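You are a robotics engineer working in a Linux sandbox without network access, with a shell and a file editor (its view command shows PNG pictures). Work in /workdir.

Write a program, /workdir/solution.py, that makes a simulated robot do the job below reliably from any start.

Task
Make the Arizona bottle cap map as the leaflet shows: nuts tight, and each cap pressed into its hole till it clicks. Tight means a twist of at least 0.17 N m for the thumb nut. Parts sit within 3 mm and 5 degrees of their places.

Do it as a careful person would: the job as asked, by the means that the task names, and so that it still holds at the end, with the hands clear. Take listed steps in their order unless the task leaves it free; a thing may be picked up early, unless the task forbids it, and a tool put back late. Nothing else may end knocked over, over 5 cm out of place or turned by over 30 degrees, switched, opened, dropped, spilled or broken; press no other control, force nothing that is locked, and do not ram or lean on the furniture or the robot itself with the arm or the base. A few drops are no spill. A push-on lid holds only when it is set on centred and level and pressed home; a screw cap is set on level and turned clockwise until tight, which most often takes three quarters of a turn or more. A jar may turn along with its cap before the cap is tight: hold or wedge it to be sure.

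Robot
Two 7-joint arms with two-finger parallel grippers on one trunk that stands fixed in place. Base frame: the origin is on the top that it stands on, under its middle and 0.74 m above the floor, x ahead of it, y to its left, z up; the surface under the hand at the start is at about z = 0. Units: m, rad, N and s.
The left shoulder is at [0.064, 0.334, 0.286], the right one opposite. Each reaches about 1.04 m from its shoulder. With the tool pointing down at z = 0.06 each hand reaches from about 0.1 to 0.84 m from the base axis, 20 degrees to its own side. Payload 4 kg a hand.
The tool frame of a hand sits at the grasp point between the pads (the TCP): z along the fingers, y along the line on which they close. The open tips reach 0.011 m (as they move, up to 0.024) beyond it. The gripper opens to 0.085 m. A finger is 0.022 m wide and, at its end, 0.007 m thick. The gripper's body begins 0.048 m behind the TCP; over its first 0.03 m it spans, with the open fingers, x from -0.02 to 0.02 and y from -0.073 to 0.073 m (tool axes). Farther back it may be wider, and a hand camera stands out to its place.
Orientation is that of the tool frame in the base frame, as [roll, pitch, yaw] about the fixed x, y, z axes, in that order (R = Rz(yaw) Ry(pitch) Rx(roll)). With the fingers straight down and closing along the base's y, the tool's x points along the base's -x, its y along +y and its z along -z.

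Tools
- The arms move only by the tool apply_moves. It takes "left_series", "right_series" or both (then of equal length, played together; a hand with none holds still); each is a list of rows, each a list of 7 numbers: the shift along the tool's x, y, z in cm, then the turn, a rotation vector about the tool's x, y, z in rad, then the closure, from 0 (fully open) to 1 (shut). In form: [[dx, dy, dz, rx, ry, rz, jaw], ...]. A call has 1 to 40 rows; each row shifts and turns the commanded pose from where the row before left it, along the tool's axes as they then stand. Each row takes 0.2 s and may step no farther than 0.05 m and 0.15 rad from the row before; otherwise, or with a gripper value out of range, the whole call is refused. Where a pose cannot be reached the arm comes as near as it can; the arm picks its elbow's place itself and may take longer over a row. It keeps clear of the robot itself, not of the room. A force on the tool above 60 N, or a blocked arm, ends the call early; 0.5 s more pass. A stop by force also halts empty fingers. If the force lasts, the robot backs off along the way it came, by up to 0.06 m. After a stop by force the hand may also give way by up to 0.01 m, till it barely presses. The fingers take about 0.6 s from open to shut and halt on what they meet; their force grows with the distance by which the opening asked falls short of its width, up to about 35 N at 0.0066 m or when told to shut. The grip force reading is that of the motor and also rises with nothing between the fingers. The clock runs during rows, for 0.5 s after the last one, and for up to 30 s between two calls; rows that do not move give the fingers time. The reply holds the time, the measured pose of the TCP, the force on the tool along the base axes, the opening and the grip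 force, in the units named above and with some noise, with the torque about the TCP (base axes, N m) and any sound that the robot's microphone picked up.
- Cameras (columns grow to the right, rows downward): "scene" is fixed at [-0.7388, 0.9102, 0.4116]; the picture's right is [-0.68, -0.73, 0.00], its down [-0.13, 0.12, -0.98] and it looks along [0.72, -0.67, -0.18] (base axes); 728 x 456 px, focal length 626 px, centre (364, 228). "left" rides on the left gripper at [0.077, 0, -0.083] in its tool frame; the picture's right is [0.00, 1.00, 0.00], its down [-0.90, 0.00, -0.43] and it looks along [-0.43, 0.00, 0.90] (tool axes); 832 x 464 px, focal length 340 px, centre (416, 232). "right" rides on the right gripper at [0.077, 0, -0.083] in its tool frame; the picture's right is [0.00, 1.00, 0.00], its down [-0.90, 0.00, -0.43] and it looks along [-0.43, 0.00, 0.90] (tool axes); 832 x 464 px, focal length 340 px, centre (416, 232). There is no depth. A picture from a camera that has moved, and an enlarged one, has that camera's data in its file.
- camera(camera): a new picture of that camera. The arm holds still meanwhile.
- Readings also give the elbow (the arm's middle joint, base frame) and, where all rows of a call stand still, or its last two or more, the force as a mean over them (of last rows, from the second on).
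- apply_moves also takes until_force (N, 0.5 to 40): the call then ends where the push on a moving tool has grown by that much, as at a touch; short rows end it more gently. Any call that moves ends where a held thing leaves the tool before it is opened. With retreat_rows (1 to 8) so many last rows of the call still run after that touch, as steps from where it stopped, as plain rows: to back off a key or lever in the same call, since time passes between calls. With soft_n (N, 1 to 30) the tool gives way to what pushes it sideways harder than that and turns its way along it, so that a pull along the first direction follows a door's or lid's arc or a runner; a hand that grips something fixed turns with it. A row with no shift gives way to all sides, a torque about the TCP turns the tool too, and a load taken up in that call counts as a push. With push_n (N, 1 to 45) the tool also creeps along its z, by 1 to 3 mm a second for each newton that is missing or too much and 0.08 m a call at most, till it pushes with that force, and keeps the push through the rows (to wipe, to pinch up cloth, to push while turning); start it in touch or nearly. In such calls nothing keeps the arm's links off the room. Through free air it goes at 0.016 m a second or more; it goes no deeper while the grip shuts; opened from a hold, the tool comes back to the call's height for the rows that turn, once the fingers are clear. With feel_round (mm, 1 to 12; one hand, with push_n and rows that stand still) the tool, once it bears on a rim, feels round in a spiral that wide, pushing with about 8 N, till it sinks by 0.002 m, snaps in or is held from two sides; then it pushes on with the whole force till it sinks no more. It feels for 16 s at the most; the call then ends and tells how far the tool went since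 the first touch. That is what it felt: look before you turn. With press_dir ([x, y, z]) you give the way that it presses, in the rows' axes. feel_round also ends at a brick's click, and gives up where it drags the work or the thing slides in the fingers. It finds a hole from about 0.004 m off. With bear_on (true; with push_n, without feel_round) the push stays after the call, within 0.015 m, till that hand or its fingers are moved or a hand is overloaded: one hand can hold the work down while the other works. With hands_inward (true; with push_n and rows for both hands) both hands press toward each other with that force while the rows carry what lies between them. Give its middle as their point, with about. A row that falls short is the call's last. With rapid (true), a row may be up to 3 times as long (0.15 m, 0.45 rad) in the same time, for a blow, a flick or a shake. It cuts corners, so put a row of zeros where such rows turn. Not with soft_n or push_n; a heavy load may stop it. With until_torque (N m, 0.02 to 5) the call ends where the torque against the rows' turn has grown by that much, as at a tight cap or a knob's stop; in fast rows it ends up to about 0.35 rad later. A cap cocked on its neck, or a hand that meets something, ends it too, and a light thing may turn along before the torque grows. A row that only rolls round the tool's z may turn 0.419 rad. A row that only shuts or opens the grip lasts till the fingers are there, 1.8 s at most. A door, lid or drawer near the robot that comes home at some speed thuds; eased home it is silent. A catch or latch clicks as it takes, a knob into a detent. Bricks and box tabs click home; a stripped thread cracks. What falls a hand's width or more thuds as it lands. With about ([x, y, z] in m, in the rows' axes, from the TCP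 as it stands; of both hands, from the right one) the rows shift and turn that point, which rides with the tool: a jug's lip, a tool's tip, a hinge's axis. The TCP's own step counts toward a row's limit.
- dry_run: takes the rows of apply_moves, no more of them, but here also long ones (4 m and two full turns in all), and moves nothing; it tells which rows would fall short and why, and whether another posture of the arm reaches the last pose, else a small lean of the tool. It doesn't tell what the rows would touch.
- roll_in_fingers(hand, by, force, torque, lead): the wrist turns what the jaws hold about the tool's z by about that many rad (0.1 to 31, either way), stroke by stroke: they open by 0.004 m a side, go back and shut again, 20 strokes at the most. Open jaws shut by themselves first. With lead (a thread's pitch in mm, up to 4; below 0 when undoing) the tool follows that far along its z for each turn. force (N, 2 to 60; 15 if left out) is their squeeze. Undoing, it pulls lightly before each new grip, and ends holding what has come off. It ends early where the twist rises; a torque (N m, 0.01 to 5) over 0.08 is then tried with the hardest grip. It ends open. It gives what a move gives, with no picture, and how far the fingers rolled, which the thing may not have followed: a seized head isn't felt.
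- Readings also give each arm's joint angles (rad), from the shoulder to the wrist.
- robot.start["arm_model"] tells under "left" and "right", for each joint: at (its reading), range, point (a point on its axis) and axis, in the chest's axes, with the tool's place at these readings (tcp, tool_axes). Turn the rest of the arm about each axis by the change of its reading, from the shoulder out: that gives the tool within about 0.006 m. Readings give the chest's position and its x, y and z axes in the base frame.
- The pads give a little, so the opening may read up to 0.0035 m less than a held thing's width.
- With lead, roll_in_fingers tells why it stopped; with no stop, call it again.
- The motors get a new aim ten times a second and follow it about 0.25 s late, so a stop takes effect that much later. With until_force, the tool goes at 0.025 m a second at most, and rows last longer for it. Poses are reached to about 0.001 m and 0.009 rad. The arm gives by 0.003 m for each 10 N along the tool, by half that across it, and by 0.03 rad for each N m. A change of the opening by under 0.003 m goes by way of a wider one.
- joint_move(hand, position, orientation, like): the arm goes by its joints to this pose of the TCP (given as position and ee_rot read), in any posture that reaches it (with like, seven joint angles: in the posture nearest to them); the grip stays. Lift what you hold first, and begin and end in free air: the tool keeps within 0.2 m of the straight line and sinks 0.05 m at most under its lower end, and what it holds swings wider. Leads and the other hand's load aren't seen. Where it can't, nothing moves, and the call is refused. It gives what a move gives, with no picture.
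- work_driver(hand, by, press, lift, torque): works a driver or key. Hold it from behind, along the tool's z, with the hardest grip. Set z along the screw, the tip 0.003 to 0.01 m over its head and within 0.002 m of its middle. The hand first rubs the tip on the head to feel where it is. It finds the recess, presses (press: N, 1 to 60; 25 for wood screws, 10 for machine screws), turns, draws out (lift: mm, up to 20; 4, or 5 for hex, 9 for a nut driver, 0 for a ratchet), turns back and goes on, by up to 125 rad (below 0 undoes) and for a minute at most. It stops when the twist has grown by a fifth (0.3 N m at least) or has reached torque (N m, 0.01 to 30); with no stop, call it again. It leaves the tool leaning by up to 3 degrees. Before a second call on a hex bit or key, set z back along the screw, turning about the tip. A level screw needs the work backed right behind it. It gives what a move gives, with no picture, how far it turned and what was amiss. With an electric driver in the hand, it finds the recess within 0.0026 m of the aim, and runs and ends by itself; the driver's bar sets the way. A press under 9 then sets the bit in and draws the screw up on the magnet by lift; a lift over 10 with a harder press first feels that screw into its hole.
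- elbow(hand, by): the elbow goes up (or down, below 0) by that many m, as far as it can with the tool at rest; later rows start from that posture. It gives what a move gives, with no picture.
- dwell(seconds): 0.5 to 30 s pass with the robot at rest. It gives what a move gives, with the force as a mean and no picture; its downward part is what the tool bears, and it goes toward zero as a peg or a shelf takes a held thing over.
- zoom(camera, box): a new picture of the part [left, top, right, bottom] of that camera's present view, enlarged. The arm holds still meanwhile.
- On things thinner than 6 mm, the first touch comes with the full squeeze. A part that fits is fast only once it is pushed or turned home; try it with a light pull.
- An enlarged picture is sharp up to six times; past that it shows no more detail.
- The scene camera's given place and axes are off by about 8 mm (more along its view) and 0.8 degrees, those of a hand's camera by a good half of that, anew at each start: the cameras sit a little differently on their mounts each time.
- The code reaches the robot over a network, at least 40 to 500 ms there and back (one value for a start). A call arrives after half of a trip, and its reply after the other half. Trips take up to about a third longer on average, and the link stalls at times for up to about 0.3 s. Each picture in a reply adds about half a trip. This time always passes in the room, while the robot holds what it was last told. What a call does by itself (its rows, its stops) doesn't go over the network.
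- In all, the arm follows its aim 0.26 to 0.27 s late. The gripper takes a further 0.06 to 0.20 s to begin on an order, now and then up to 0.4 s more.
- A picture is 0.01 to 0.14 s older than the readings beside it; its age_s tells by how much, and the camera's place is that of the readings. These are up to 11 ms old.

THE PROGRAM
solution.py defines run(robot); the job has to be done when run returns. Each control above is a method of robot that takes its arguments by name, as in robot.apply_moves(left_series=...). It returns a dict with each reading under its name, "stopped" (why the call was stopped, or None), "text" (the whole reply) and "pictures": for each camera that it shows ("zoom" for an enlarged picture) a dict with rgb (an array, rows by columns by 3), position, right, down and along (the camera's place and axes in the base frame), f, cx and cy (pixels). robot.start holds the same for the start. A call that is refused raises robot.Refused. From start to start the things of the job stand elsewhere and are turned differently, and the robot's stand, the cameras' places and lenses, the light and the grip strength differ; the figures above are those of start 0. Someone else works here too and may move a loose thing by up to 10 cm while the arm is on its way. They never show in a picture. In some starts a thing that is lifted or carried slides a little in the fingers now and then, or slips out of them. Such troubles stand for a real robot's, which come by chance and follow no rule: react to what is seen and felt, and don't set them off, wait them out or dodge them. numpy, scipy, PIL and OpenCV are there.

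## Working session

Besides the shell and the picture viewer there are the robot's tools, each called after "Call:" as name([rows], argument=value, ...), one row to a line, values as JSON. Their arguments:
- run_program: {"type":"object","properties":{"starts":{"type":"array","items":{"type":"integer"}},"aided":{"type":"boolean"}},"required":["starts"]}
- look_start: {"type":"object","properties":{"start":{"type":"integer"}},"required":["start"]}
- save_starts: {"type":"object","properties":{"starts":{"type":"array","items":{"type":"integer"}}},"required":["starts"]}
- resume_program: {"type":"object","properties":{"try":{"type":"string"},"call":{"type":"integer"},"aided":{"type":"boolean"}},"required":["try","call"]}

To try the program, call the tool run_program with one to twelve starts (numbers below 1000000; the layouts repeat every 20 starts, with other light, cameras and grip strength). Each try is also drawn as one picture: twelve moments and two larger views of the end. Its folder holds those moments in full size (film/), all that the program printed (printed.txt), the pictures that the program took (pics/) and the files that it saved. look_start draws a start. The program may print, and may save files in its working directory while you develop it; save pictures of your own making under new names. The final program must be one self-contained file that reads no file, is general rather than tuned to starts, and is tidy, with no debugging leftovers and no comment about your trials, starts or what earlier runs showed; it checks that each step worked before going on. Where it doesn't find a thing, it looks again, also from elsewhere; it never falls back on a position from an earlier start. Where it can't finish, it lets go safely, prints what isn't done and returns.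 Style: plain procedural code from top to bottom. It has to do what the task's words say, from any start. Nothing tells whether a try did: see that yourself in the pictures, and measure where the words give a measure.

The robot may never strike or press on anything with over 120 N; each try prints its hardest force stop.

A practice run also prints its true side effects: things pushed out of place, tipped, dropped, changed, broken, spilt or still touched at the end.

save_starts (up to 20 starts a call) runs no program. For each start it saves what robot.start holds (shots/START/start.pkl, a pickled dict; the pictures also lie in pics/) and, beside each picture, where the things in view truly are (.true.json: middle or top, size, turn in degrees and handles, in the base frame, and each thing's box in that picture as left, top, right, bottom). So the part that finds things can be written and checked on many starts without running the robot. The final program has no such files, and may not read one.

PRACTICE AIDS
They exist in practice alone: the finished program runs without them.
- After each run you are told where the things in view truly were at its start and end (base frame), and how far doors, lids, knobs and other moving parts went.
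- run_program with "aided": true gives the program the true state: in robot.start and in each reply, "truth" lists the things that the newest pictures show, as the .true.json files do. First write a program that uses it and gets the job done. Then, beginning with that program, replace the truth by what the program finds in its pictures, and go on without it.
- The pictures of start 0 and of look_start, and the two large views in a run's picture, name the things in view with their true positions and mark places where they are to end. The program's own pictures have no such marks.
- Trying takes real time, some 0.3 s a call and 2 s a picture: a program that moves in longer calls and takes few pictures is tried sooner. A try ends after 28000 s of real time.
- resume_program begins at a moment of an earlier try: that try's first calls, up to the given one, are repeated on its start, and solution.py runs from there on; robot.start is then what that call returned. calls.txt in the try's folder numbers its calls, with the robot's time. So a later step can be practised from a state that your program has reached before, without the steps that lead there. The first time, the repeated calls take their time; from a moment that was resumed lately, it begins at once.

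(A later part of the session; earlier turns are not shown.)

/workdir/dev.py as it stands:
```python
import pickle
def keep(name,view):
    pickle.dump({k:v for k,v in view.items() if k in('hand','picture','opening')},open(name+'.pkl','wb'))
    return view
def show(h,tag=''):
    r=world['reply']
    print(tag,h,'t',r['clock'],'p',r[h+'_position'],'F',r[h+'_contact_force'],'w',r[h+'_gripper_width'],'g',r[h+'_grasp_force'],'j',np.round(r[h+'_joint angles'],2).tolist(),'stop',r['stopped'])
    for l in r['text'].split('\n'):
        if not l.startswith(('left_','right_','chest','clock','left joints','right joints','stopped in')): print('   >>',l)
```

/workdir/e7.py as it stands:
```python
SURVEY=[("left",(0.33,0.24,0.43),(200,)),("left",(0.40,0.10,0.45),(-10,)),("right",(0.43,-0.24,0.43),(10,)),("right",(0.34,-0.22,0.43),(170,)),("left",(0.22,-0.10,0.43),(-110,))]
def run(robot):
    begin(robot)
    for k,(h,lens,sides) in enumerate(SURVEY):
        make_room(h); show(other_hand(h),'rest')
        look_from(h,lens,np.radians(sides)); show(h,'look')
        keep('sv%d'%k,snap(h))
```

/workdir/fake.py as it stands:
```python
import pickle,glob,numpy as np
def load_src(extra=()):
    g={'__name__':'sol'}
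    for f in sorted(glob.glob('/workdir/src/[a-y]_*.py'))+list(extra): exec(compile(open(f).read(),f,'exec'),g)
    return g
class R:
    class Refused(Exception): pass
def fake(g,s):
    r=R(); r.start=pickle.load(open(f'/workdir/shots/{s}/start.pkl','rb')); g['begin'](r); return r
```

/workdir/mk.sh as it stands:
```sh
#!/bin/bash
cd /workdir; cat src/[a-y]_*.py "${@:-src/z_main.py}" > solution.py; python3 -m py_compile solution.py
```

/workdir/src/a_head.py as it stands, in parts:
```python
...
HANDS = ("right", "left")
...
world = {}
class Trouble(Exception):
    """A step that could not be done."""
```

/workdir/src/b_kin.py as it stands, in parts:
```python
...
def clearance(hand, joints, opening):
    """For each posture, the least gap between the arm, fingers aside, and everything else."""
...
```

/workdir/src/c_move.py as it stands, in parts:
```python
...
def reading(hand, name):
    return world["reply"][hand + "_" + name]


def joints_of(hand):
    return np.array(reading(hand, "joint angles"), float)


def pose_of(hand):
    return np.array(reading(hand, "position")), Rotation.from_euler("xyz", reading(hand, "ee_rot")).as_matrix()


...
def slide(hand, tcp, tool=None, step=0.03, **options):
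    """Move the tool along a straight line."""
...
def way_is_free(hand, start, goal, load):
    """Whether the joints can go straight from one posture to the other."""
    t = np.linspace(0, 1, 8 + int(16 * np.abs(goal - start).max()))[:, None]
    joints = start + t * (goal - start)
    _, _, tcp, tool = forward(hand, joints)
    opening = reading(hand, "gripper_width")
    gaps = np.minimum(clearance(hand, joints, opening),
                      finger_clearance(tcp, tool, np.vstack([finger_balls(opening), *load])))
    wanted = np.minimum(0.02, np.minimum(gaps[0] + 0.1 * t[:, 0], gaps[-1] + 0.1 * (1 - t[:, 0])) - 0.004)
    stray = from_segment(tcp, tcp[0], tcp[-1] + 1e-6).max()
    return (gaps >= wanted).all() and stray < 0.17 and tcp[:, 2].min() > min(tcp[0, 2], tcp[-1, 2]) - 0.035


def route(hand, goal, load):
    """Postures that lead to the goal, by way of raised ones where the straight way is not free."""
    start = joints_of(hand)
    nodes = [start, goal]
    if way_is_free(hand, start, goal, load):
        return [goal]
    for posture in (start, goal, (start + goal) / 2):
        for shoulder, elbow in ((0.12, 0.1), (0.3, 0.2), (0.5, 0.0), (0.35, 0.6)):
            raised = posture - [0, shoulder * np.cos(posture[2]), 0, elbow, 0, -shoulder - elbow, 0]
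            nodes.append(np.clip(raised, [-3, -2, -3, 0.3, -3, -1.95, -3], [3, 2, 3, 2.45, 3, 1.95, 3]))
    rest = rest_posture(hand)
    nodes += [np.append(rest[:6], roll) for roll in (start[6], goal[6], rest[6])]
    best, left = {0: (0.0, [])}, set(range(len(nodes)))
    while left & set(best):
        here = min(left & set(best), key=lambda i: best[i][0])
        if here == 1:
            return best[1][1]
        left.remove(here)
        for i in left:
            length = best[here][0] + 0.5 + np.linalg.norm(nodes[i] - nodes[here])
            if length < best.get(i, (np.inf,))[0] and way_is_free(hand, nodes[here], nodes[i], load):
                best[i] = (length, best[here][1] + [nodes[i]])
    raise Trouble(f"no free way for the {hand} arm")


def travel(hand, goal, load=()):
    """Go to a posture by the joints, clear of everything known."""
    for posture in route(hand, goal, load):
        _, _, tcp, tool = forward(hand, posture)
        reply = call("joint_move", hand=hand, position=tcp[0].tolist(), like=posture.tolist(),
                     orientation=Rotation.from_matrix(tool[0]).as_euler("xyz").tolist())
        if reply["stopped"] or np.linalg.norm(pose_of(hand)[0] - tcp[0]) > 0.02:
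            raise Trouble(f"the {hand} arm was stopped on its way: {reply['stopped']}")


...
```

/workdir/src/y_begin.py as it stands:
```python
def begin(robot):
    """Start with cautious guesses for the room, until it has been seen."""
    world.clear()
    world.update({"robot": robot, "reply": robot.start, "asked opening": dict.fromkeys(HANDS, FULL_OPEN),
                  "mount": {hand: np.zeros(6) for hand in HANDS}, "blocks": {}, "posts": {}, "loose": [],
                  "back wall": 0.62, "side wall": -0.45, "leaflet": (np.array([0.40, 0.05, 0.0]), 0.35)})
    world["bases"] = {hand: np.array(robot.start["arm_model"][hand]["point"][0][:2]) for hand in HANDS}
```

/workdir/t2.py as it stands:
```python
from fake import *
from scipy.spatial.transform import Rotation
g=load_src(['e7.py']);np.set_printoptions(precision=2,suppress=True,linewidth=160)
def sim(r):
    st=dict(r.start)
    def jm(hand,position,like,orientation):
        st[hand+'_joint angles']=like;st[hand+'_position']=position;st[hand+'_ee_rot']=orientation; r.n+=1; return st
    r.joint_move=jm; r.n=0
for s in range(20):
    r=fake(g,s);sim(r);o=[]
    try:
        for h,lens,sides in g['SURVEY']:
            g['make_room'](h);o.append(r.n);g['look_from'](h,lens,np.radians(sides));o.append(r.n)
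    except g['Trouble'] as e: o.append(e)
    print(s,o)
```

```bash
cd /workdir; python3 - <<'E'
p='src/c_move.py';s=open(p).read()
s=s.replace("    wanted = np.minimum(0.02, np.minimum(gaps[0] + 0.1 * t[:, 0], gaps[-1] + 0.1 * (1 - t[:, 0])) - 0.004)\n","    wanted = np.interp(t[:, 0], [0, 0.3, 0.7, 1], [min(gaps[0], 0.018), 0.018, 0.018, min(gaps[-1], 0.018)]) - 0.004\n")
open(p,'w').write(s)
p='dev.py';s=open(p).read()
s=s.replace("import pickle\n","import pickle,builtins\nLOG=open('log.txt','w')\ndef log(*a): builtins.print(*a,file=LOG,flush=True)\n").replace(" print("," log(")
open(p,'w').write(s)
p='e7.py';s=open(p).read()
s=s.replace("    begin(robot)\n","    begin(robot)\n    rise()\n")
open(p,'w').write(s)
p='t2.py';s=open(p).read()
s=s.replace("    r.joint_move=jm; r.n=0\n","""    def am(**k):
        h='left' if 'left_series' in k else 'right'; p,R=g['pose_of'](h)
        for row in k[h+'_series']: p=p+R@np.array(row[:3])/100;R=R@Rotation.from_rotvec(row[3:6]).as_matrix()
        q=g['joints_of'](h)
        for i in range(30):
            P,A,t,T=g['forward'](h,q);e=np.r_[p-t[0],Rotation.from_matrix(R@T[0].T).as_rotvec()];J=np.hstack([np.cross(A[0],t-P[0]),A[0]]).T;d=np.linalg.pinv(J)@e;q=q+d/max(1,abs(d).max()/0.05)
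        return jm(h,p,q,Rotation.from_matrix(R).as_euler('xyz'))
    r.joint_move=jm; r.apply_moves=am; r.n=0
""").replace("    try:\n","    try:\n        g['rise']()\n")
open(p,'w').write(s)
E
cat >> src/y_begin.py <<'E'
def rise():
    """Draw both hands up and back, clear of the work."""
    for hand in HANDS:
        x, y, z = pose_of(hand)[0]
        slide(hand, np.array([min(x, 0.42), max(y, -0.38), max(z, 0.35)]))


E
python3 t2.py | tr '\n' ';'; ./mk.sh dev.py e7.py
```

```text
0 [4, 5, 5, 6, 7, 8, 8, 9, 10, 11];1 [3, 4, 4, 5, 6, 7, 7, 8, 9, 10];2 [4, 5, 5, 6, 7, 8, 8, 9, 10, 11];3 [4, 5, 5, 6, 7, 8, 8, 9, 10, 11];4 [Trouble('no free way for the right arm')];5 [3, 4, 4, 5, 6, 7, 7, 8, 9, 10];6 [4, 5, 5, 6, 7, 8, 8, 9, 10, 11];7 [4, 5, 5, 6, 7, 8, 8, 9, 10, 11];8 [4, 5, 5, 6, 7, 8, 8, 9, 10, 11];9 [4, 5, 5, 6, 7, 8, 8, 9, 10, 11];10 [3, 4, 4, 5, 6, 7, 7, 8, 9, 10];11 [4, 5, 5, 6, 7, 8, 8, 9, 10, 11];12 [4, 5, 5, 6, 7, 8, 8, 9, 10, 11];13 [Trouble('no free way for the right arm')];14 [4, 5, 5, 6, 7, 8, 8, 9, 10, 11];15 [4, 5, 5, 6, 7, 8, 8, 9, 10, 11];16 [4, 5, 5, 6, 7, 8, 8, 9, 10, 11];17 [4, 5, 5, 6, 7, 8, 8, 9, 10, 11];18 [3, 4, 4, 5, 6, 7, 7, 8, 9, 10];19 [4, 5, 5, 6, 7, 8, 8, 9, 10, 11];
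```

```bash
cd /workdir; python3 - <<'E'
p='src/c_move.py';s=open(p).read()
a=s.index("def route(");b=s.index("def travel(")
s=s[:a]+'''def route(hand, goal, load):
    """Postures that lead to the goal, by way of one or two others where the straight way is not free."""
    start = joints_of(hand)
    if way_is_free(hand, start, goal, load):
        return [goal]
    random = np.random.default_rng(0)
    vias = start + np.clip(random.uniform(-0.3, 1.3, (300, 1)), 0, 1) * (goal - start)
    change = random.uniform([-0.7, -0.7, -0.2, -0.7, 0, 0, 0], [0.7, 0.15, 0.2, 0.5, 0, 0, 0], (300, 7))
    change[:, 5] = -change[:, 1] - change[:, 3]
    vias += change * random.uniform(0.1, 1, (300, 1))
    limits = np.array(world["robot"].start["arm_model"][hand]["range"])
    vias = vias[((vias > limits[:, 0] + 0.05) & (vias < limits[:, 1] - 0.05)).all(1) & (vias[:, 3] > 0.35)]
    vias = vias[clearance(hand, vias, reading(hand, "gripper_width")) > 0.025]
    vias = vias[np.argsort(np.linalg.norm(vias - start, axis=1) + np.linalg.norm(vias - goal, axis=1))]
    firsts, lasts = [], []
    for via in vias:
        first, last = way_is_free(hand, start, via, load), way_is_free(hand, via, goal, load)
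        if first and last:
            return [via, goal]
        firsts += [via] * int(first)
        lasts += [via] * int(last)
    for first in firsts[::max(1, len(firsts) // 20)]:
        for last in lasts[::max(1, len(lasts) // 20)]:
            if way_is_free(hand, first, last, load):
                return [first, last, goal]
    raise Trouble(f"no free way for the {hand} arm")


'''+s[b:]
open(p,'w').write(s)
E
time python3 t2.py | tr '\n' ';'; ./mk.sh dev.py e7.py
```

```text
0 [4, 5, 5, 6, 7, 8, 8, 9, 10, 11];1 [3, 4, 4, 5, 6, 7, 7, 8, 9, 10];2 [4, 5, 5, 6, 7, 8, 8, 9, 10, 11];3 [4, 5, 5, 6, 7, 8, 8, 9, 10, 11];4 [4, 5, 5, 6, 7, 8, 8, 9, 10, 11];5 [3, 4, 4, 5, 6, 7, 7, 8, 9, 10];6 [4, 5, 5, 6, 7, 8, 8, 9, 10, 11];7 [4, 5, 5, 6, 7, 8, 8, 9, 10, 11];8 [4, 5, 5, 6, 7, 8, 8, 9, 10, 11];9 [4, 5, 5, 6, 7, 8, 8, 9, 10, 11];10 [3, 4, 4, 5, 6, 7, 7, 8, 9, 10];11 [4, 5, 5, 6, 7, 8, 8, 9, 10, 11];12 [4, 5, 5, 6, 7, 8, 8, 9, 10, 11];13 [4, 5, 5, 6, 7, 8, 8, 9, 10, 11];14 [4, 5, 5, 6, 7, 8, 8, 9, 10, 11];15 [4, 5, 5, 6, 7, 8, 8, 9, 10, 11];16 [4, 5, 5, 6, 7, 8, 8, 9, 10, 11];17 [4, 5, 5, 6, 7, 8, 8, 9, 10, 11];18 [3, 4, 4, 5, 6, 7, 7, 8, 9, 10];19 [4, 5, 5, 6, 7, 8, 8, 9, 10, 11];
real	0m3.764s
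user	0m3.803s
sys	0m0.077s
```

```bash
cd /workdir && ls && cat mk.sh && cat dev.py && cat e7.py && wc -l src/*
```

```text
__pycache__
cal1.py
cal2.py
dev.py
e1.py
e2.py
e3.py
e4.py
e5.py
e6.py
e7.py
fake.py
lib0.py
m1.py
m2.py
m3.py
m4.py
mk.sh
mont.py
pics
runs
shots
solution.py
src
start0
summ.py
t1.py
t2.py
t3.py
v
vis0.py
x5L.npy
#!/bin/bash
cd /workdir; cat src/[a-y]_*.py "${@:-src/z_main.py}" > solution.py; python3 -m py_compile solution.py
import pickle,builtins
LOG=open('log.txt','w')
def log(*a): builtins.print(*a,file=LOG,flush=True)
def keep(name,view):
    pickle.dump({k:v for k,v in view.items() if k in('hand','picture','opening')},open(name+'.pkl','wb'))
    return view
def show(h,tag=''):
    r=world['reply']
    log(tag,h,'t',r['clock'],'p',r[h+'_position'],'F',r[h+'_contact_force'],'w',r[h+'_gripper_width'],'g',r[h+'_grasp_force'],'j',np.round(r[h+'_joint angles'],2).tolist(),'stop',r['stopped'])
    for l in r['text'].split('\n'):
        if not l.startswith(('left_','right_','chest','clock','left joints','right joints','stopped in')): log('   >>',l)
SURVEY=[("left",(0.33,0.24,0.43),(200,)),("left",(0.40,0.10,0.45),(-10,)),("right",(0.43,-0.24,0.43),(10,)),("right",(0.34,-0.22,0.43),(170,)),("left",(0.22,-0.10,0.43),(-110,))]
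def run(robot):
    begin(robot)
    rise()
    for k,(h,lens,sides) in enumerate(SURVEY):
        make_room(h); show(other_hand(h),'rest')
        look_from(h,lens,np.radians(sides)); show(h,'look')
        keep('sv%d'%k,snap(h))
   47 src/a_head.py
  201 src/b_kin.py
  117 src/c_move.py
   57 src/d_cam.py
   16 src/y_begin.py
  438 total
```

```bash
cd /workdir && cat src/a_head.py src/b_kin.py
```

```text
"""Assemble the Arizona bottle cap map: spacers, cutout, thumb nuts, then the caps."""
import cv2
import numpy as np
from scipy.optimize import least_squares
from scipy.spatial.transform import Rotation

HANDS = ("right", "left")
UP = np.array([0.0, 0.0, 1.0])

# The hand.
FULL_OPEN = 0.085
LENS = np.array([0.077, 0.0, -0.083])
LENS_TILT = 0.445
WRIST_LENGTH = 0.31

# The kit. Places on the map are (east, north) from the middle of the cutout.
SIZE = {"spacer": (0.009, 0.012), "nut": (0.0125, 0.015), "cap": (0.0155, 0.0063)}
RING_RADIUS = 0.0093
PLAQUE_HALF = np.array([0.125, 0.140])
PLAQUE_TOP = 0.018
STUD_TOP = 0.047
TRAY_TOP = 0.010
CAP_TOP_ON_PEG = 0.0245
CUTOUT_THICKNESS = 0.006
CUTOUT_TOP_ON_REST = 0.044
MAP_TOP = PLAQUE_TOP + SIZE["spacer"][1] + CUTOUT_THICKNESS
STUDS = np.array([(-56.1, 101.0), (82.8, 101.0), (21.9, -96.0)]) / 1000
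HOLES = np.array([(-13.05, 96.6), (39.8, 96.7), (-40.05, 55.8), (13.4, 55.85), (66.8, 55.85),
                  (-40.0, 8.95), (13.4, 9.0), (66.85, 9.05), (-40.1, -35.9), (13.35, -35.9),
                  (66.85, -35.9), (-24.1, -75.9), (69.0, -86.0)]) / 1000
HOLE_COLOURS = ("yellow", "yellow", "red", "yellow", "red", "red", "white", "red",
                "blue", "blue", "blue", "blue", "blue")
OUTLINE = np.array([(-74.5, 120), (101, 120), (101, -120), (30.2, -120), (-101, -71), (-98.2, -61.2),
                    (-91, -59.7), (-89.1, -52), (-97.1, -47), (-98.1, -33.2), (-91.1, -24), (-88.1, -4.1),
                    (-78.4, 5.1), (-86.9, 13.9), (-95.1, 30.5), (-94.2, 38.7), (-97, 56.9), (-98.9, 81.2),
                    (-86.9, 82.8), (-80.9, 78.4), (-74.5, 86)]) / 1000
LEAFLET_HEIGHT = 0.265
LEAFLET_LEAN = 0.155
LEAFLET_DEPTH = 0.195

world = {}


class Trouble(Exception):
    """A step that could not be done."""


# ---------------------------------------------------------------- geometry

def unit(v):
    return v / np.maximum(np.linalg.norm(v, axis=-1, keepdims=True), 1e-12)


def wrap(angle):
    return (angle + np.pi) % (2 * np.pi) - np.pi


def heading(angle):
    angle = np.asarray(angle, float)
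    return np.stack([np.cos(angle), np.sin(angle), np.zeros_like(angle)], -1)


def turned(points, angle):
    c, s = np.cos(angle), np.sin(angle)
    return np.asarray(points) @ np.array([[c, s], [-s, c]])


def placed(pose, points, z=None):
    """Points of a flat thing with pose (x, y, yaw), in the base frame."""
    flat = turned(points, pose[2]) + pose[:2]
    return flat if z is None else np.concatenate([flat, np.full(flat.shape[:-1] + (1,), z)], -1)


def tool_axes(side, lean=0.0):
    """Fingers down with the camera toward azimuth side, leaned about the closing line."""
    side, lean = np.broadcast_arrays(np.asarray(side, float), np.asarray(lean, float))
    out = heading(side)
    c, s = np.cos(lean)[..., None], np.sin(lean)[..., None]
    return np.stack([c * out + s * UP, heading(side - np.pi / 2), s * out - c * UP], -1)


def tip_reach(opening):
    """How far the finger tips stand beyond the TCP."""
    return float(np.interp(opening, [0, 0.017, 0.026, 0.034, 0.051, 0.068, 0.085],
                           [0.0241, 0.0243, 0.0239, 0.0232, 0.0208, 0.0168, 0.0108]))


# ---------------------------------------------------------------- arm model

def forward(hand, joints):
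    """Joint points, joint axes, TCP and tool axes for an array of postures."""
    model = world["robot"].start["arm_model"][hand]
    joints = np.atleast_2d(joints)
    turn = np.tile(np.eye(3), (len(joints), 1, 1))
    shift = np.tile(np.array(world["robot"].start["chest position"], float), (len(joints), 1))
    points, axes = [], []
    for i in range(7):
        point, axis = np.array(model["point"][i]), unit(np.array(model["axis"][i]))
        points.append(turn @ point + shift)
        axes.append(turn @ axis)
        step = Rotation.from_rotvec(np.outer(joints[:, i] - model["at"][i], axis)).as_matrix()
        turn = turn @ step
        shift = points[-1] - turn @ point
    tool = Rotation.from_matrix(np.array(model["tool_axes"]).T).as_matrix()
    return np.stack(points, 1), np.stack(axes, 1), turn @ np.array(model["tcp"]) + shift, turn @ tool


def postures(hand, tcp, tool, swing):
    """Elbow-up postures for tool poses, with the third joint at swing, and how well each suits the arm."""
    points, axes, _, _ = forward(hand, np.zeros(7))
    reach = tcp - WRIST_LENGTH * tool[:, :, 2] - points[0, 1]
    ahead = np.cross(axes[0, 1], UP)
    joints = np.tile([0.0, 0.5, 0.0, 1.7, 0.0, 0.9, 0.0], (len(tcp), 1))
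    joints[:, 0] = np.sign(axes[0, 0, 2]) * wrap(np.arctan2(reach[:, 1], reach[:, 0]) - np.arctan2(ahead[1], ahead[0]))
    joints[:, 2] = swing
    _, axes, _, now = forward(hand, joints)
    roll = np.arctan2((tool[:, :, 0] * now[:, :, 1]).sum(1), (tool[:, :, 0] * now[:, :, 0]).sum(1))
    joints[:, 6] = roll * np.sign((axes[:, 6] * now[:, :, 2]).sum(1))
    free = [0, 1, 3, 4, 5, 6]
    for _ in range(22):
        points, axes, at, now = forward(hand, joints)
        error = np.hstack([tcp - at, 0.25 * Rotation.from_matrix(tool @ now.transpose(0, 2, 1)).as_rotvec()])
        slope = np.concatenate([np.cross(axes, at[:, None] - points), 0.25 * axes], 2)[:, free]
        step = np.linalg.solve(slope @ slope.transpose(0, 2, 1) + 1e-4 * np.eye(6), slope @ error[..., None])[..., 0]
        joints[:, free] += step / np.maximum(1, np.abs(step).max(1, keepdims=True) / 0.4)
    joints = wrap(joints)
    limits = np.array(world["robot"].start["arm_model"][hand]["range"])
    spare = np.minimum(joints - limits[:, 0], limits[:, 1] - joints) - [0.1, 0.1, 0.1, 0.05, 0.15, 0.08, 0.15]
    good = (np.linalg.norm(error, axis=1) < 0.001) & (spare.min(1) > 0) & (joints[:, 3] > 0.35)
    awkward = (np.maximum(0, 0.25 - spare).sum(1) * 2 + 2 * np.maximum(0, 0.5 - np.abs(joints[:, 5]))
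               + np.maximum(0, 0.8 - joints[:, 3]) + 0.4 * np.abs(joints[:, 2]) + 0.15 * np.abs(joints[:, 4]))
    return joints, np.where(good, awkward, np.inf)


def hand_balls(opening):
    """Balls (x, y, z, radius) in the tool frame that cover the hand above its finger pads."""
    balls = [(0, 0, z, 0.040) for z in (-0.115, -0.15, -0.19, -0.23)]
    balls += [(0, 0, -0.07, 0.028), (-0.036, 0, -0.092, 0.024), (-0.036, 0, -0.112, 0.024),
              (0.082, 0, -0.100, 0.022), (0.05, 0, -0.118, 0.012)]
    balls += [(0.058, y, -0.152, 0.024) for y in (-0.028, 0, 0.028)]
    knuckle = tip_reach(opening) - 0.048
    for sign in (-1, 1):
        balls += [(0, sign * (opening / 2 + 0.014), knuckle, 0.019),
                  (0, sign * (0.034 + opening / 4), knuckle - 0.024, 0.020),
                  (0, sign * (0.046 + opening / 8), knuckle - 0.048, 0.020)]
    return np.array(balls, float)


def finger_balls(opening):
    """Balls in the tool frame that cover the two fingers."""
    tip = tip_reach(opening)
    rows = [(0.0035, 0.0035, 0.0036), (0.006, 0.013, 0.006), (0.007, 0.026, 0.008)]
    return np.array([(x * (0.011 - radius), sign * (opening / 2 + out), tip - back, radius)
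                     for sign in (-1, 1) for out, back, radius in rows for x in (-1, 0, 1)])


def carried(balls, tcp, tool):
    """Centres of tool-frame balls for an array of tool poses."""
    return tcp[:, None] + balls[:, :3] @ tool.transpose(0, 2, 1)


def arm_balls(hand, joints):
    """Centres and radii of balls over the links from the upper arm to the wrist, with the tool pose."""
    points, _, tcp, tool = forward(hand, joints)
    shoulder, elbow, wrist = points[:, 1], points[:, 3], points[:, 5]
    centres = [shoulder + t * (elbow - shoulder) for t in (0.2, 0.4, 0.6, 0.8, 1)]
    centres += [elbow + t * (wrist - elbow) for t in (0.25, 0.5, 0.75, 1)] + [wrist + 0.045 * tool[:, :, 2]]
    radii = [0.062, 0.056, 0.056, 0.062, 0.072, 0.06, 0.05, 0.05, 0.058, 0.05]
    return np.stack(centres, 1), np.array(radii), tcp, tool


# ---------------------------------------------------------------- clearance

def from_segment(points, a, b):
    a, b = np.array(a, float), np.array(b, float)
    t = np.clip((points - a) @ (b - a) / ((b - a) @ (b - a)), 0, 1)
    return np.linalg.norm(points - a - t[..., None] * (b - a), axis=-1)


def outside(*gaps):
    gaps = np.stack(np.broadcast_arrays(*gaps))
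    return np.linalg.norm(np.maximum(gaps, 0), axis=0) + np.minimum(gaps.max(0), 0)


def from_block(points, pose, half, top):
    local = np.abs(turned(points[..., :2] - pose[:2], -pose[2])) - half
    return outside(local[..., 0], local[..., 1], points[..., 2] - top)


def from_post(points, at, radius, top):
    return outside(np.linalg.norm(points[..., :2] - at[:2], axis=-1) - radius, points[..., 2] - top)


def from_room(points):
    """Distance from the walls, the leaflet and the robot's mast."""
    x, y, z = points[..., 0], points[..., 1], points[..., 2]
    foot, half = world["leaflet"]
    local = turned(points[..., :2] - foot[:2], -foot[2])
    face = (z * LEAFLET_LEAN - local[..., 0] * LEAFLET_HEIGHT) / np.hypot(LEAFLET_LEAN, LEAFLET_HEIGHT)
    wedge = np.maximum.reduce([face, z - LEAFLET_HEIGHT, local[..., 0] - LEAFLET_DEPTH])
    return np.minimum.reduce([
        world["back wall"] - x, y - world["side wall"], outside(wedge, np.abs(local[..., 1]) - half),
        from_segment(points, (-0.012, 0, 0.1), (-0.19, 0, 0.8)) - 0.024,
        from_block(points, np.array([-0.025, 0, 0]), np.array([0.1, 0.035]), 0.125),
        from_post(points, np.zeros(2), 0.05, 0.08)])


def from_kit(points, but=None):
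    """Distance from the table and what lies on it, leaving out one part."""
    gaps = [points[..., 2]]
    gaps += [from_block(points, *block) for block in world["blocks"].values()]
    gaps += [from_post(points, *post) for posts in world["posts"].values() for post in posts]
    for part in world["loose"]:
        if part is not but:
            radius, height = SIZE[part["kind"]]
            lying = np.sqrt(max(0, 1 - part["axis"][2] ** 2))
            top = part["centre"][2] + radius * lying + height / 2 * abs(part["axis"][2])
            gaps.append(from_post(points, part["centre"], radius + 0.003 * lying, top))
    return np.minimum.reduce(gaps)


def clearance(hand, joints, opening):
    """For each posture, the least gap between the arm, fingers aside, and everything else."""
    links, link_radii, tcp, tool = arm_balls(hand, joints)
    balls = hand_balls(opening)
    centres = np.concatenate([links, carried(balls, tcp, tool)], 1)
    radii = np.concatenate([link_radii, balls[:, 3]])
    gaps = from_room(centres)
    gaps[:, len(link_radii):] = np.minimum(gaps[:, len(link_radii):], from_kit(centres[:, len(link_radii):]) + 0.006)
    other = other_hand(hand)
    theirs, their_radii, their_tcp, their_tool = arm_balls(other, joints_of(other))
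    their_hand = their_tcp[0] - np.outer([0.0, 0.08, 0.15, 0.22], their_tool[0, :, 2])
    for centre, radius in zip([*theirs[0], *their_hand], [*their_radii, 0.06, 0.1, 0.085, 0.045]):
        gaps = np.minimum(gaps, np.linalg.norm(centres - centre, axis=-1) - radius - 0.01)
    for name in HANDS:
        base = world["bases"][name]
        column = np.minimum(from_post(centres, base, 0.05, 0.28),
                            np.linalg.norm(centres - [*base, 0.285], axis=-1) - 0.075)
        first = 7 if name == hand else 0
        gaps[:, first:] = np.minimum(gaps, column)[:, first:]
    return (gaps - radii).min(1)


def finger_clearance(tcp, tool, balls, but=None):
    centres = carried(balls, tcp, tool)
    return (np.minimum(from_room(centres), from_kit(centres, but)) - balls[:, 3]).min(1)
```

```bash
cd /workdir && cat src/c_move.py src/d_cam.py src/y_begin.py && cat fake.py t2.py
```

```text
# ---------------------------------------------------------------- moving

def other_hand(hand):
    return HANDS[1 - HANDS.index(hand)]


def reading(hand, name):
    return world["reply"][hand + "_" + name]


def joints_of(hand):
    return np.array(reading(hand, "joint angles"), float)


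def pose_of(hand):
    return np.array(reading(hand, "position")), Rotation.from_euler("xyz", reading(hand, "ee_rot")).as_matrix()


def call(control, **arguments):
    """Use a control that moves, and keep its readings."""
    try:
        world["reply"] = getattr(world["robot"], control)(**arguments)
    except world["robot"].Refused as refusal:
        raise Trouble(f"{control} was refused: {refusal}") from None
    return world["reply"]


def play(hand, steps, **options):
    """Run rows of (shift in m, turn in rad), both in the tool's axes, at the present grip."""
    closure = float(np.clip(1 - world["asked opening"][hand] / FULL_OPEN, 0, 1))
    rows = [[*(100 * float(v) for v in step[:3]), *(float(v) for v in step[3:]), closure] for step in steps]
    return call("apply_moves", **{hand + "_series": rows}, **options)


def set_jaws(hand, opening):
    world["asked opening"][hand] = opening
    return play(hand, np.zeros((1, 6)))


def slide(hand, tcp, tool=None, step=0.03, **options):
    """Move the tool along a straight line."""
    at, axes = pose_of(hand)
    turn = np.zeros(3) if tool is None else Rotation.from_matrix(axes.T @ tool).as_rotvec()
    count = int(np.clip(np.ceil(max(np.linalg.norm(tcp - at) / step, np.linalg.norm(turn) / 0.12)), 1, 40))
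    steps = []
    for _ in range(count):
        steps.append([*(axes.T @ (tcp - at) / count), *(turn / count)])
        axes = axes @ Rotation.from_rotvec(turn / count).as_matrix()
    return play(hand, steps, **options)


def way_is_free(hand, start, goal, load):
    """Whether the joints can go straight from one posture to the other."""
    t = np.linspace(0, 1, 8 + int(16 * np.abs(goal - start).max()))[:, None]
    joints = start + t * (goal - start)
    _, _, tcp, tool = forward(hand, joints)
    opening = reading(hand, "gripper_width")
    gaps = np.minimum(clearance(hand, joints, opening),
                      finger_clearance(tcp, tool, np.vstack([finger_balls(opening), *load])))
    wanted = np.interp(t[:, 0], [0, 0.3, 0.7, 1], [min(gaps[0], 0.018), 0.018, 0.018, min(gaps[-1], 0.018)]) - 0.004
    stray = from_segment(tcp, tcp[0], tcp[-1] + 1e-6).max()
    return (gaps >= wanted).all() and stray < 0.17 and tcp[:, 2].min() > min(tcp[0, 2], tcp[-1, 2]) - 0.035


def route(hand, goal, load):
    """Postures that lead to the goal, by way of one or two others where the straight way is not free."""
    start = joints_of(hand)
    if way_is_free(hand, start, goal, load):
        return [goal]
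    random = np.random.default_rng(0)
    vias = start + np.clip(random.uniform(-0.3, 1.3, (300, 1)), 0, 1) * (goal - start)
    change = random.uniform([-0.7, -0.7, -0.2, -0.7, 0, 0, 0], [0.7, 0.15, 0.2, 0.5, 0, 0, 0], (300, 7))
    change[:, 5] = -change[:, 1] - change[:, 3]
    vias += change * random.uniform(0.1, 1, (300, 1))
    limits = np.array(world["robot"].start["arm_model"][hand]["range"])
    vias = vias[((vias > limits[:, 0] + 0.05) & (vias < limits[:, 1] - 0.05)).all(1) & (vias[:, 3] > 0.35)]
    vias = vias[clearance(hand, vias, reading(hand, "gripper_width")) > 0.025]
    vias = vias[np.argsort(np.linalg.norm(vias - start, axis=1) + np.linalg.norm(vias - goal, axis=1))]
    firsts, lasts = [], []
    for via in vias:
        first, last = way_is_free(hand, start, via, load), way_is_free(hand, via, goal, load)
        if first and last:
            return [via, goal]
        firsts += [via] * int(first)
        lasts += [via] * int(last)
    for first in firsts[::max(1, len(firsts) // 20)]:
        for last in lasts[::max(1, len(lasts) // 20)]:
            if way_is_free(hand, first, last, load):
                return [first, last, goal]
    raise Trouble(f"no free way for the {hand} arm")


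def travel(hand, goal, load=()):
    """Go to a posture by the joints, clear of everything known."""
    for posture in route(hand, goal, load):
        _, _, tcp, tool = forward(hand, posture)
        reply = call("joint_move", hand=hand, position=tcp[0].tolist(), like=posture.tolist(),
                     orientation=Rotation.from_matrix(tool[0]).as_euler("xyz").tolist())
        if reply["stopped"] or np.linalg.norm(pose_of(hand)[0] - tcp[0]) > 0.02:
            raise Trouble(f"the {hand} arm was stopped on its way: {reply['stopped']}")


def rest_posture(hand):
    """Folded over its own side of the table, out of the other arm's way."""
    sign = 1 if hand == "left" else -1
    azimuth = 0.35 if hand == "left" else 0.12
    tcp = np.array([*world["bases"][hand], 0.42]) + 0.22 * heading(azimuth)
    return postures(hand, tcp[None], tool_axes([azimuth - sign * np.pi / 2]), 0.0)[0][0]


def make_room(hand):
    """Take the other arm out of the way of this one."""
    other = other_hand(hand)
    if np.abs(joints_of(other) - rest_posture(other)).max() > 0.3:
        travel(other, rest_posture(other))


# ---------------------------------------------------------------- cameras

def mounted(picture, mount):
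    """The camera of a picture, corrected by how it truly sits on its mount."""
    given = Rotation.from_matrix(np.array([picture["right"], picture["down"], picture["along"]]).T).as_matrix()
    return {"at": np.array(picture["position"]) + given @ mount[:3],
            "axes": given @ Rotation.from_rotvec(mount[3:]).as_matrix(),
            "f": picture["f"], "centre": np.array([picture["cx"], picture["cy"]])}


def as_view(hand, picture, opening):
    view = mounted(picture, world["mount"][hand])
    view.update(hand=hand, picture=picture, opening=opening, rgb=picture["rgb"].astype(np.float32))
    return view


def project(view, points):
    local = (np.asarray(points) - view["at"]) @ view["axes"]
    return local[..., :2] / np.maximum(local[..., 2:], 1e-3) * view["f"] + view["centre"]


def on_level(view, pixels, z):
    """Where the rays through pixels meet the level plane at z."""
    flat = (np.asarray(pixels, float) - view["centre"]) / view["f"]
    rays = np.concatenate([flat, np.ones_like(flat[..., :1])], -1) @ view["axes"].T
    return view["at"] + rays * (z - view["at"][2]) / rays[..., 2:]


def snap(hand, target=None, width=0.06):
    """A picture of the hand's camera; with a target, enlarged to show that width around it."""
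    if target is None:
        picture = world["robot"].camera(camera=hand)["pictures"][hand]
    else:
        tcp, tool = pose_of(hand)
        c, s = np.cos(LENS_TILT), np.sin(LENS_TILT)
        whole = world["robot"].start["pictures"][hand]
        right, down, along = np.array([[0, 1, 0], [-c, 0, -s], [-s, 0, c]]) @ tool.T
        view = mounted(dict(whole, position=tcp + tool @ LENS, right=right, down=down, along=along), world["mount"][hand])
        size = np.array(whole["rgb"].shape[1::-1], float)
        half = size / 2 * np.clip(width * view["f"] / ((target - view["at"]) @ view["axes"][:, 2]) / size[1], 0.17, 1)
        middle = np.clip(project(view, target), half, size - half)
        box = [*(middle - half).tolist(), *(middle + half).tolist()]
        picture = world["robot"].zoom(camera=hand, box=box)["pictures"]["zoom"]
    return as_view(hand, picture, reading(hand, "gripper_width"))


def look_from(hand, lens, sides, leans=(LENS_TILT,)):
    """Take the camera to a place, with the first side and lean that the arm can take there."""
    side, lean = (v.ravel() for v in np.meshgrid(sides, leans))
    tools = tool_axes(side, lean)
    joints, awkward = postures(hand, np.asarray(lens) - tools @ LENS, tools, 0.0)
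    fits = np.isfinite(awkward) & (clearance(hand, joints, reading(hand, "gripper_width")) > 0.015)
    if not fits.any():
        raise Trouble(f"the {hand} camera cannot get to {np.round(lens, 2)}")
    travel(hand, joints[fits.argmax()])


def begin(robot):
    """Start with cautious guesses for the room, until it has been seen."""
    world.clear()
    world.update({"robot": robot, "reply": robot.start, "asked opening": dict.fromkeys(HANDS, FULL_OPEN),
                  "mount": {hand: np.zeros(6) for hand in HANDS}, "blocks": {}, "posts": {}, "loose": [],
                  "back wall": 0.62, "side wall": -0.45, "leaflet": (np.array([0.40, 0.05, 0.0]), 0.35)})
    world["bases"] = {hand: np.array(robot.start["arm_model"][hand]["point"][0][:2]) for hand in HANDS}


def rise():
    """Draw both hands up and back, clear of the work."""
    for hand in HANDS:
        x, y, z = pose_of(hand)[0]
        slide(hand, np.array([min(x, 0.42), max(y, -0.38), max(z, 0.35)]))


import pickle,glob,numpy as np
def load_src(extra=()):
    g={'__name__':'sol'}
    for f in sorted(glob.glob('/workdir/src/[a-y]_*.py'))+list(extra): exec(compile(open(f).read(),f,'exec'),g)
    return g
class R:
    class Refused(Exception): pass
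def fake(g,s):
    r=R(); r.start=pickle.load(open(f'/workdir/shots/{s}/start.pkl','rb')); g['begin'](r); return r
from fake import *
from scipy.spatial.transform import Rotation
g=load_src(['e7.py']);np.set_printoptions(precision=2,suppress=True,linewidth=160)
def sim(r):
    st=dict(r.start)
    def jm(hand,position,like,orientation):
        st[hand+'_joint angles']=like;st[hand+'_position']=position;st[hand+'_ee_rot']=orientation; r.n+=1; return st
    def am(**k):
        h='left' if 'left_series' in k else 'right'; p,R=g['pose_of'](h)
        for row in k[h+'_series']: p=p+R@np.array(row[:3])/100;R=R@Rotation.from_rotvec(row[3:6]).as_matrix()
        q=g['joints_of'](h)
        for i in range(30):
            P,A,t,T=g['forward'](h,q);e=np.r_[p-t[0],Rotation.from_matrix(R@T[0].T).as_rotvec()];J=np.hstack([np.cross(A[0],t-P[0]),A[0]]).T;d=np.linalg.pinv(J)@e;q=q+d/max(1,abs(d).max()/0.05)
        return jm(h,p,q,Rotation.from_matrix(R).as_euler('xyz'))
    r.joint_move=jm; r.apply_moves=am; r.n=0
for s in range(20):
    r=fake(g,s);sim(r);o=[]
    try:
        g['rise']()
        for h,lens,sides in g['SURVEY']:
            g['make_room'](h);o.append(r.n);g['look_from'](h,lens,np.radians(sides));o.append(r.n)
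    except g['Trouble'] as e: o.append(e)
    print(s,o)
```

```bash
cd /workdir && ./mk.sh dev.py e7.py && ls runs && cat summ.py && cat mont.py && cat vis0.py && cat cal2.py
```

```text
002_start1
003_start0
004_start5
005_start5
006_start5
007_start5
008_start14
009_start0
009_start1
009_start16
import json,pickle,glob
for s in range(20):
    st=pickle.load(open(f'shots/{s}/start.pkl','rb'))
    seen={}
    for f in glob.glob(f'shots/{s}/pics/*.true.json'):
        for t in json.load(open(f))['things']:
            seen[(t['name'],tuple(t['centre']))]=t
    print('==',s,'L',st['left_position'],'R',st['right_position'],'chest',st['chest position'], 'f',st['pictures']['left']['f'],st['pictures']['right']['f'],st['pictures']['scene']['position'])
    print('   jL',st['left_joint angles'],'jR',st['right_joint angles'])
    for k in sorted(seen):
        t=seen[k]
        if 'cap' in k[0] and 'white' not in k[0]: continue
        print('    ',t['name'],t['centre'],t['size'],t['yaw'],t['tilt'])
import sys,cv2,numpy as np
def mont(files,out,cols=3,w=600):
    ims=[]
    for f in files:
        im=cv2.imread(f); h=int(im.shape[0]*w/im.shape[1]); im=cv2.resize(im,(w,h),interpolation=cv2.INTER_AREA)
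        cv2.putText(im,f[-34:],(4,14),0,0.45,(0,255,0),1); ims.append(im)
    H=max(i.shape[0] for i in ims)
    ims=[np.pad(i,((0,H-i.shape[0]),(0,0),(0,0))) for i in ims]
    while len(ims)%cols: ims.append(np.zeros_like(ims[0]))
    cv2.imwrite(out,np.vstack([np.hstack(ims[i:i+cols]) for i in range(0,len(ims),cols)]))
if __name__=='__main__':
    mont(sys.argv[4:],sys.argv[1],int(sys.argv[2]),int(sys.argv[3]))
import numpy as np, cv2, pickle
from scipy.spatial.transform import Rotation as Rot
from scipy.optimize import least_squares
from scipy.ndimage import map_coordinates, gaussian_filter
def load(f):
    r=pickle.load(open(f,'rb')); p=list(r['pictures'].values())[0]; return r,p
def cam(p,x=np.zeros(10)):
    A=np.array([p['right'],p['down'],p['along']]).T
    U,_,V=np.linalg.svd(A);A=U@V
    return dict(o=p['position']+A@x[:3],A=A@Rot.from_rotvec(x[3:6]).as_matrix(),f=p['f']*(1+x[6]),c=np.array([p['cx'],p['cy']])+x[7:9]*p['f']/339.5,k=x[9],rgb=p['rgb'])
def proj(c,P):
    q=(np.asarray(P)-c['o'])@c['A']; n=q[...,:2]/q[...,2:]
    n=n*(1+c['k']*(n**2).sum(-1,keepdims=True))
    return n*c['f']+c['c']
def back(c,uv,z):
    n0=(np.asarray(uv,float)-c['c'])/c['f'];n=n0
    for i in range(6): n=n0/(1+c['k']*(n**2).sum(-1,keepdims=True))
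    d=np.concatenate([n,np.ones_like(n[...,:1])],-1)@c['A'].T
    return c['o']+d*((z-c['o'][2])/d[...,2:])
def samp(c,P,img=None):
    uv=proj(c,P)-0.5; img=c['rgb'].astype(np.float32) if img is None else img
    return cv2.remap(img,uv[...,0].astype(np.float32),uv[...,1].astype(np.float32),cv2.INTER_LINEAR)
def rect(c,ctr,half,res,z):
    g=np.arange(-half,half+1e-9,res); X,Y=np.meshgrid(ctr[0]-g,ctr[1]-g,indexing='ij')
    return samp(c,np.stack([X,Y,np.full_like(X,z)],-1))
def ring(c,P,r0=0.0096,span=0.006):
    res=0.0003; half=r0+span+0.002
    im=rect(c,P,half,res,P[2])[...,2]
    n=int((r0+0.002)/res); g=np.arange(-n,n+1)*res; rr=np.hypot(*np.meshgrid(g,g))
    K=np.exp(-((rr-r0)/0.0006)**2)-0.5*np.exp(-((rr-r0-0.0014)/0.0006)**2)-0.5*np.exp(-((rr-r0+0.0014)/0.0006)**2)
    m=np.abs(cv2.matchTemplate(im,K.astype(np.float32),cv2.TM_CCOEFF_NORMED))
    i,j=np.unravel_index(m.argmax(),m.shape)
    ctr=np.array([P[0]+half-(i+n)*res,P[1]+half-(j+n)*res,P[2]])
    a=np.linspace(0,2*np.pi,48,endpoint=False); d=np.stack([np.cos(a),np.sin(a),0*a],-1)
    for it in range(3):
        rs=np.arange(-0.002,0.002001,0.0001)
        v=samp(c,ctr+d[:,None]*(r0+rs)[None,:,None])[...,2]
        v=v-np.linspace(v[:,0],v[:,-1],len(rs)).T
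        v*=np.sign(v.sum()); w=np.clip(v-0.3*v.max(1,keepdims=True),0,None)+1e-9
        e=(w*rs).sum(1)/w.sum(1)
        M=np.c_[d[:,:2],np.ones(48)]; s=np.linalg.lstsq(M,e,rcond=None)[0]; ctr[:2]+=s[:2]
    return ctr,r0+s[2],m.max(),np.std(e-M@s)
from vis0 import *
def calib(d,n,caps):
    pics=[load(f'{d}/k{k}.pkl')[1] for k in range(n)]
    x=np.zeros(10)
    for span in (0.016,0.004):
        obs=[]
        for k,p in enumerate(pics):
            c=cam(p,x)
            for i,P in enumerate(caps):
                uv=proj(c,P)
                if not(30<uv[0]<800 and 30<uv[1]<(290 if abs(uv[0]-416)>60 else 440)):continue
                q,rad,sc,sd=ring(c,np.array(P),r0=0.0095,span=span)
                if sc>0.4 and sd<0.0003: obs.append((k,i,proj(c,q),rad))
        def res(v):
            P=np.array(caps)+v[6:9]
            cs=[cam(p,np.r_[v[:6],0,0,0,0]) for p in pics]
            return np.concatenate([proj(cs[k],P[i])-uv for k,i,uv,_ in obs])
        s=least_squares(res,np.zeros(9),loss='soft_l1',f_scale=0.3,x_scale=0.001)
        x[:6]=s.x[:6];print(len(obs),s.x.round(4),np.sqrt(np.mean(s.fun**2)),np.median([o[3] for o in obs]))
    return x
if __name__=='__main__':
    caps=[(0.429-0.064*i,-0.081-0.062*j,0.024) for i in range(3) for j in range(5) if not(i==2 and j>2)]
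    calib('runs/004_start5',11,caps)
    d='runs/005_start5'
    x=calib(d,6,caps); np.save('x5L.npy',x)
    res=0.0002;half=0.15;ctr=(0.329,0.378)
    acc=0;W=0
    for k in range(6):
        c=cam(load(f'{d}/cz{k}.pkl')[1],x); im=rect(c,ctr,half,res,0.044); m=(im.sum(-1)>0).astype(np.float32); m=cv2.erode(m,np.ones((7,7)))[...,None]
        acc=acc+im*m;W=W+m
    im=acc/np.maximum(W,1e-6); cv2.imwrite('v/cut.png',im[...,::-1])
    c=cam(load(f'{d}/p0.pkl')[1],x); cv2.imwrite('v/pl.png',rect(c,(0.325,0.113),0.16,0.0004,0.020)[...,::-1])
```

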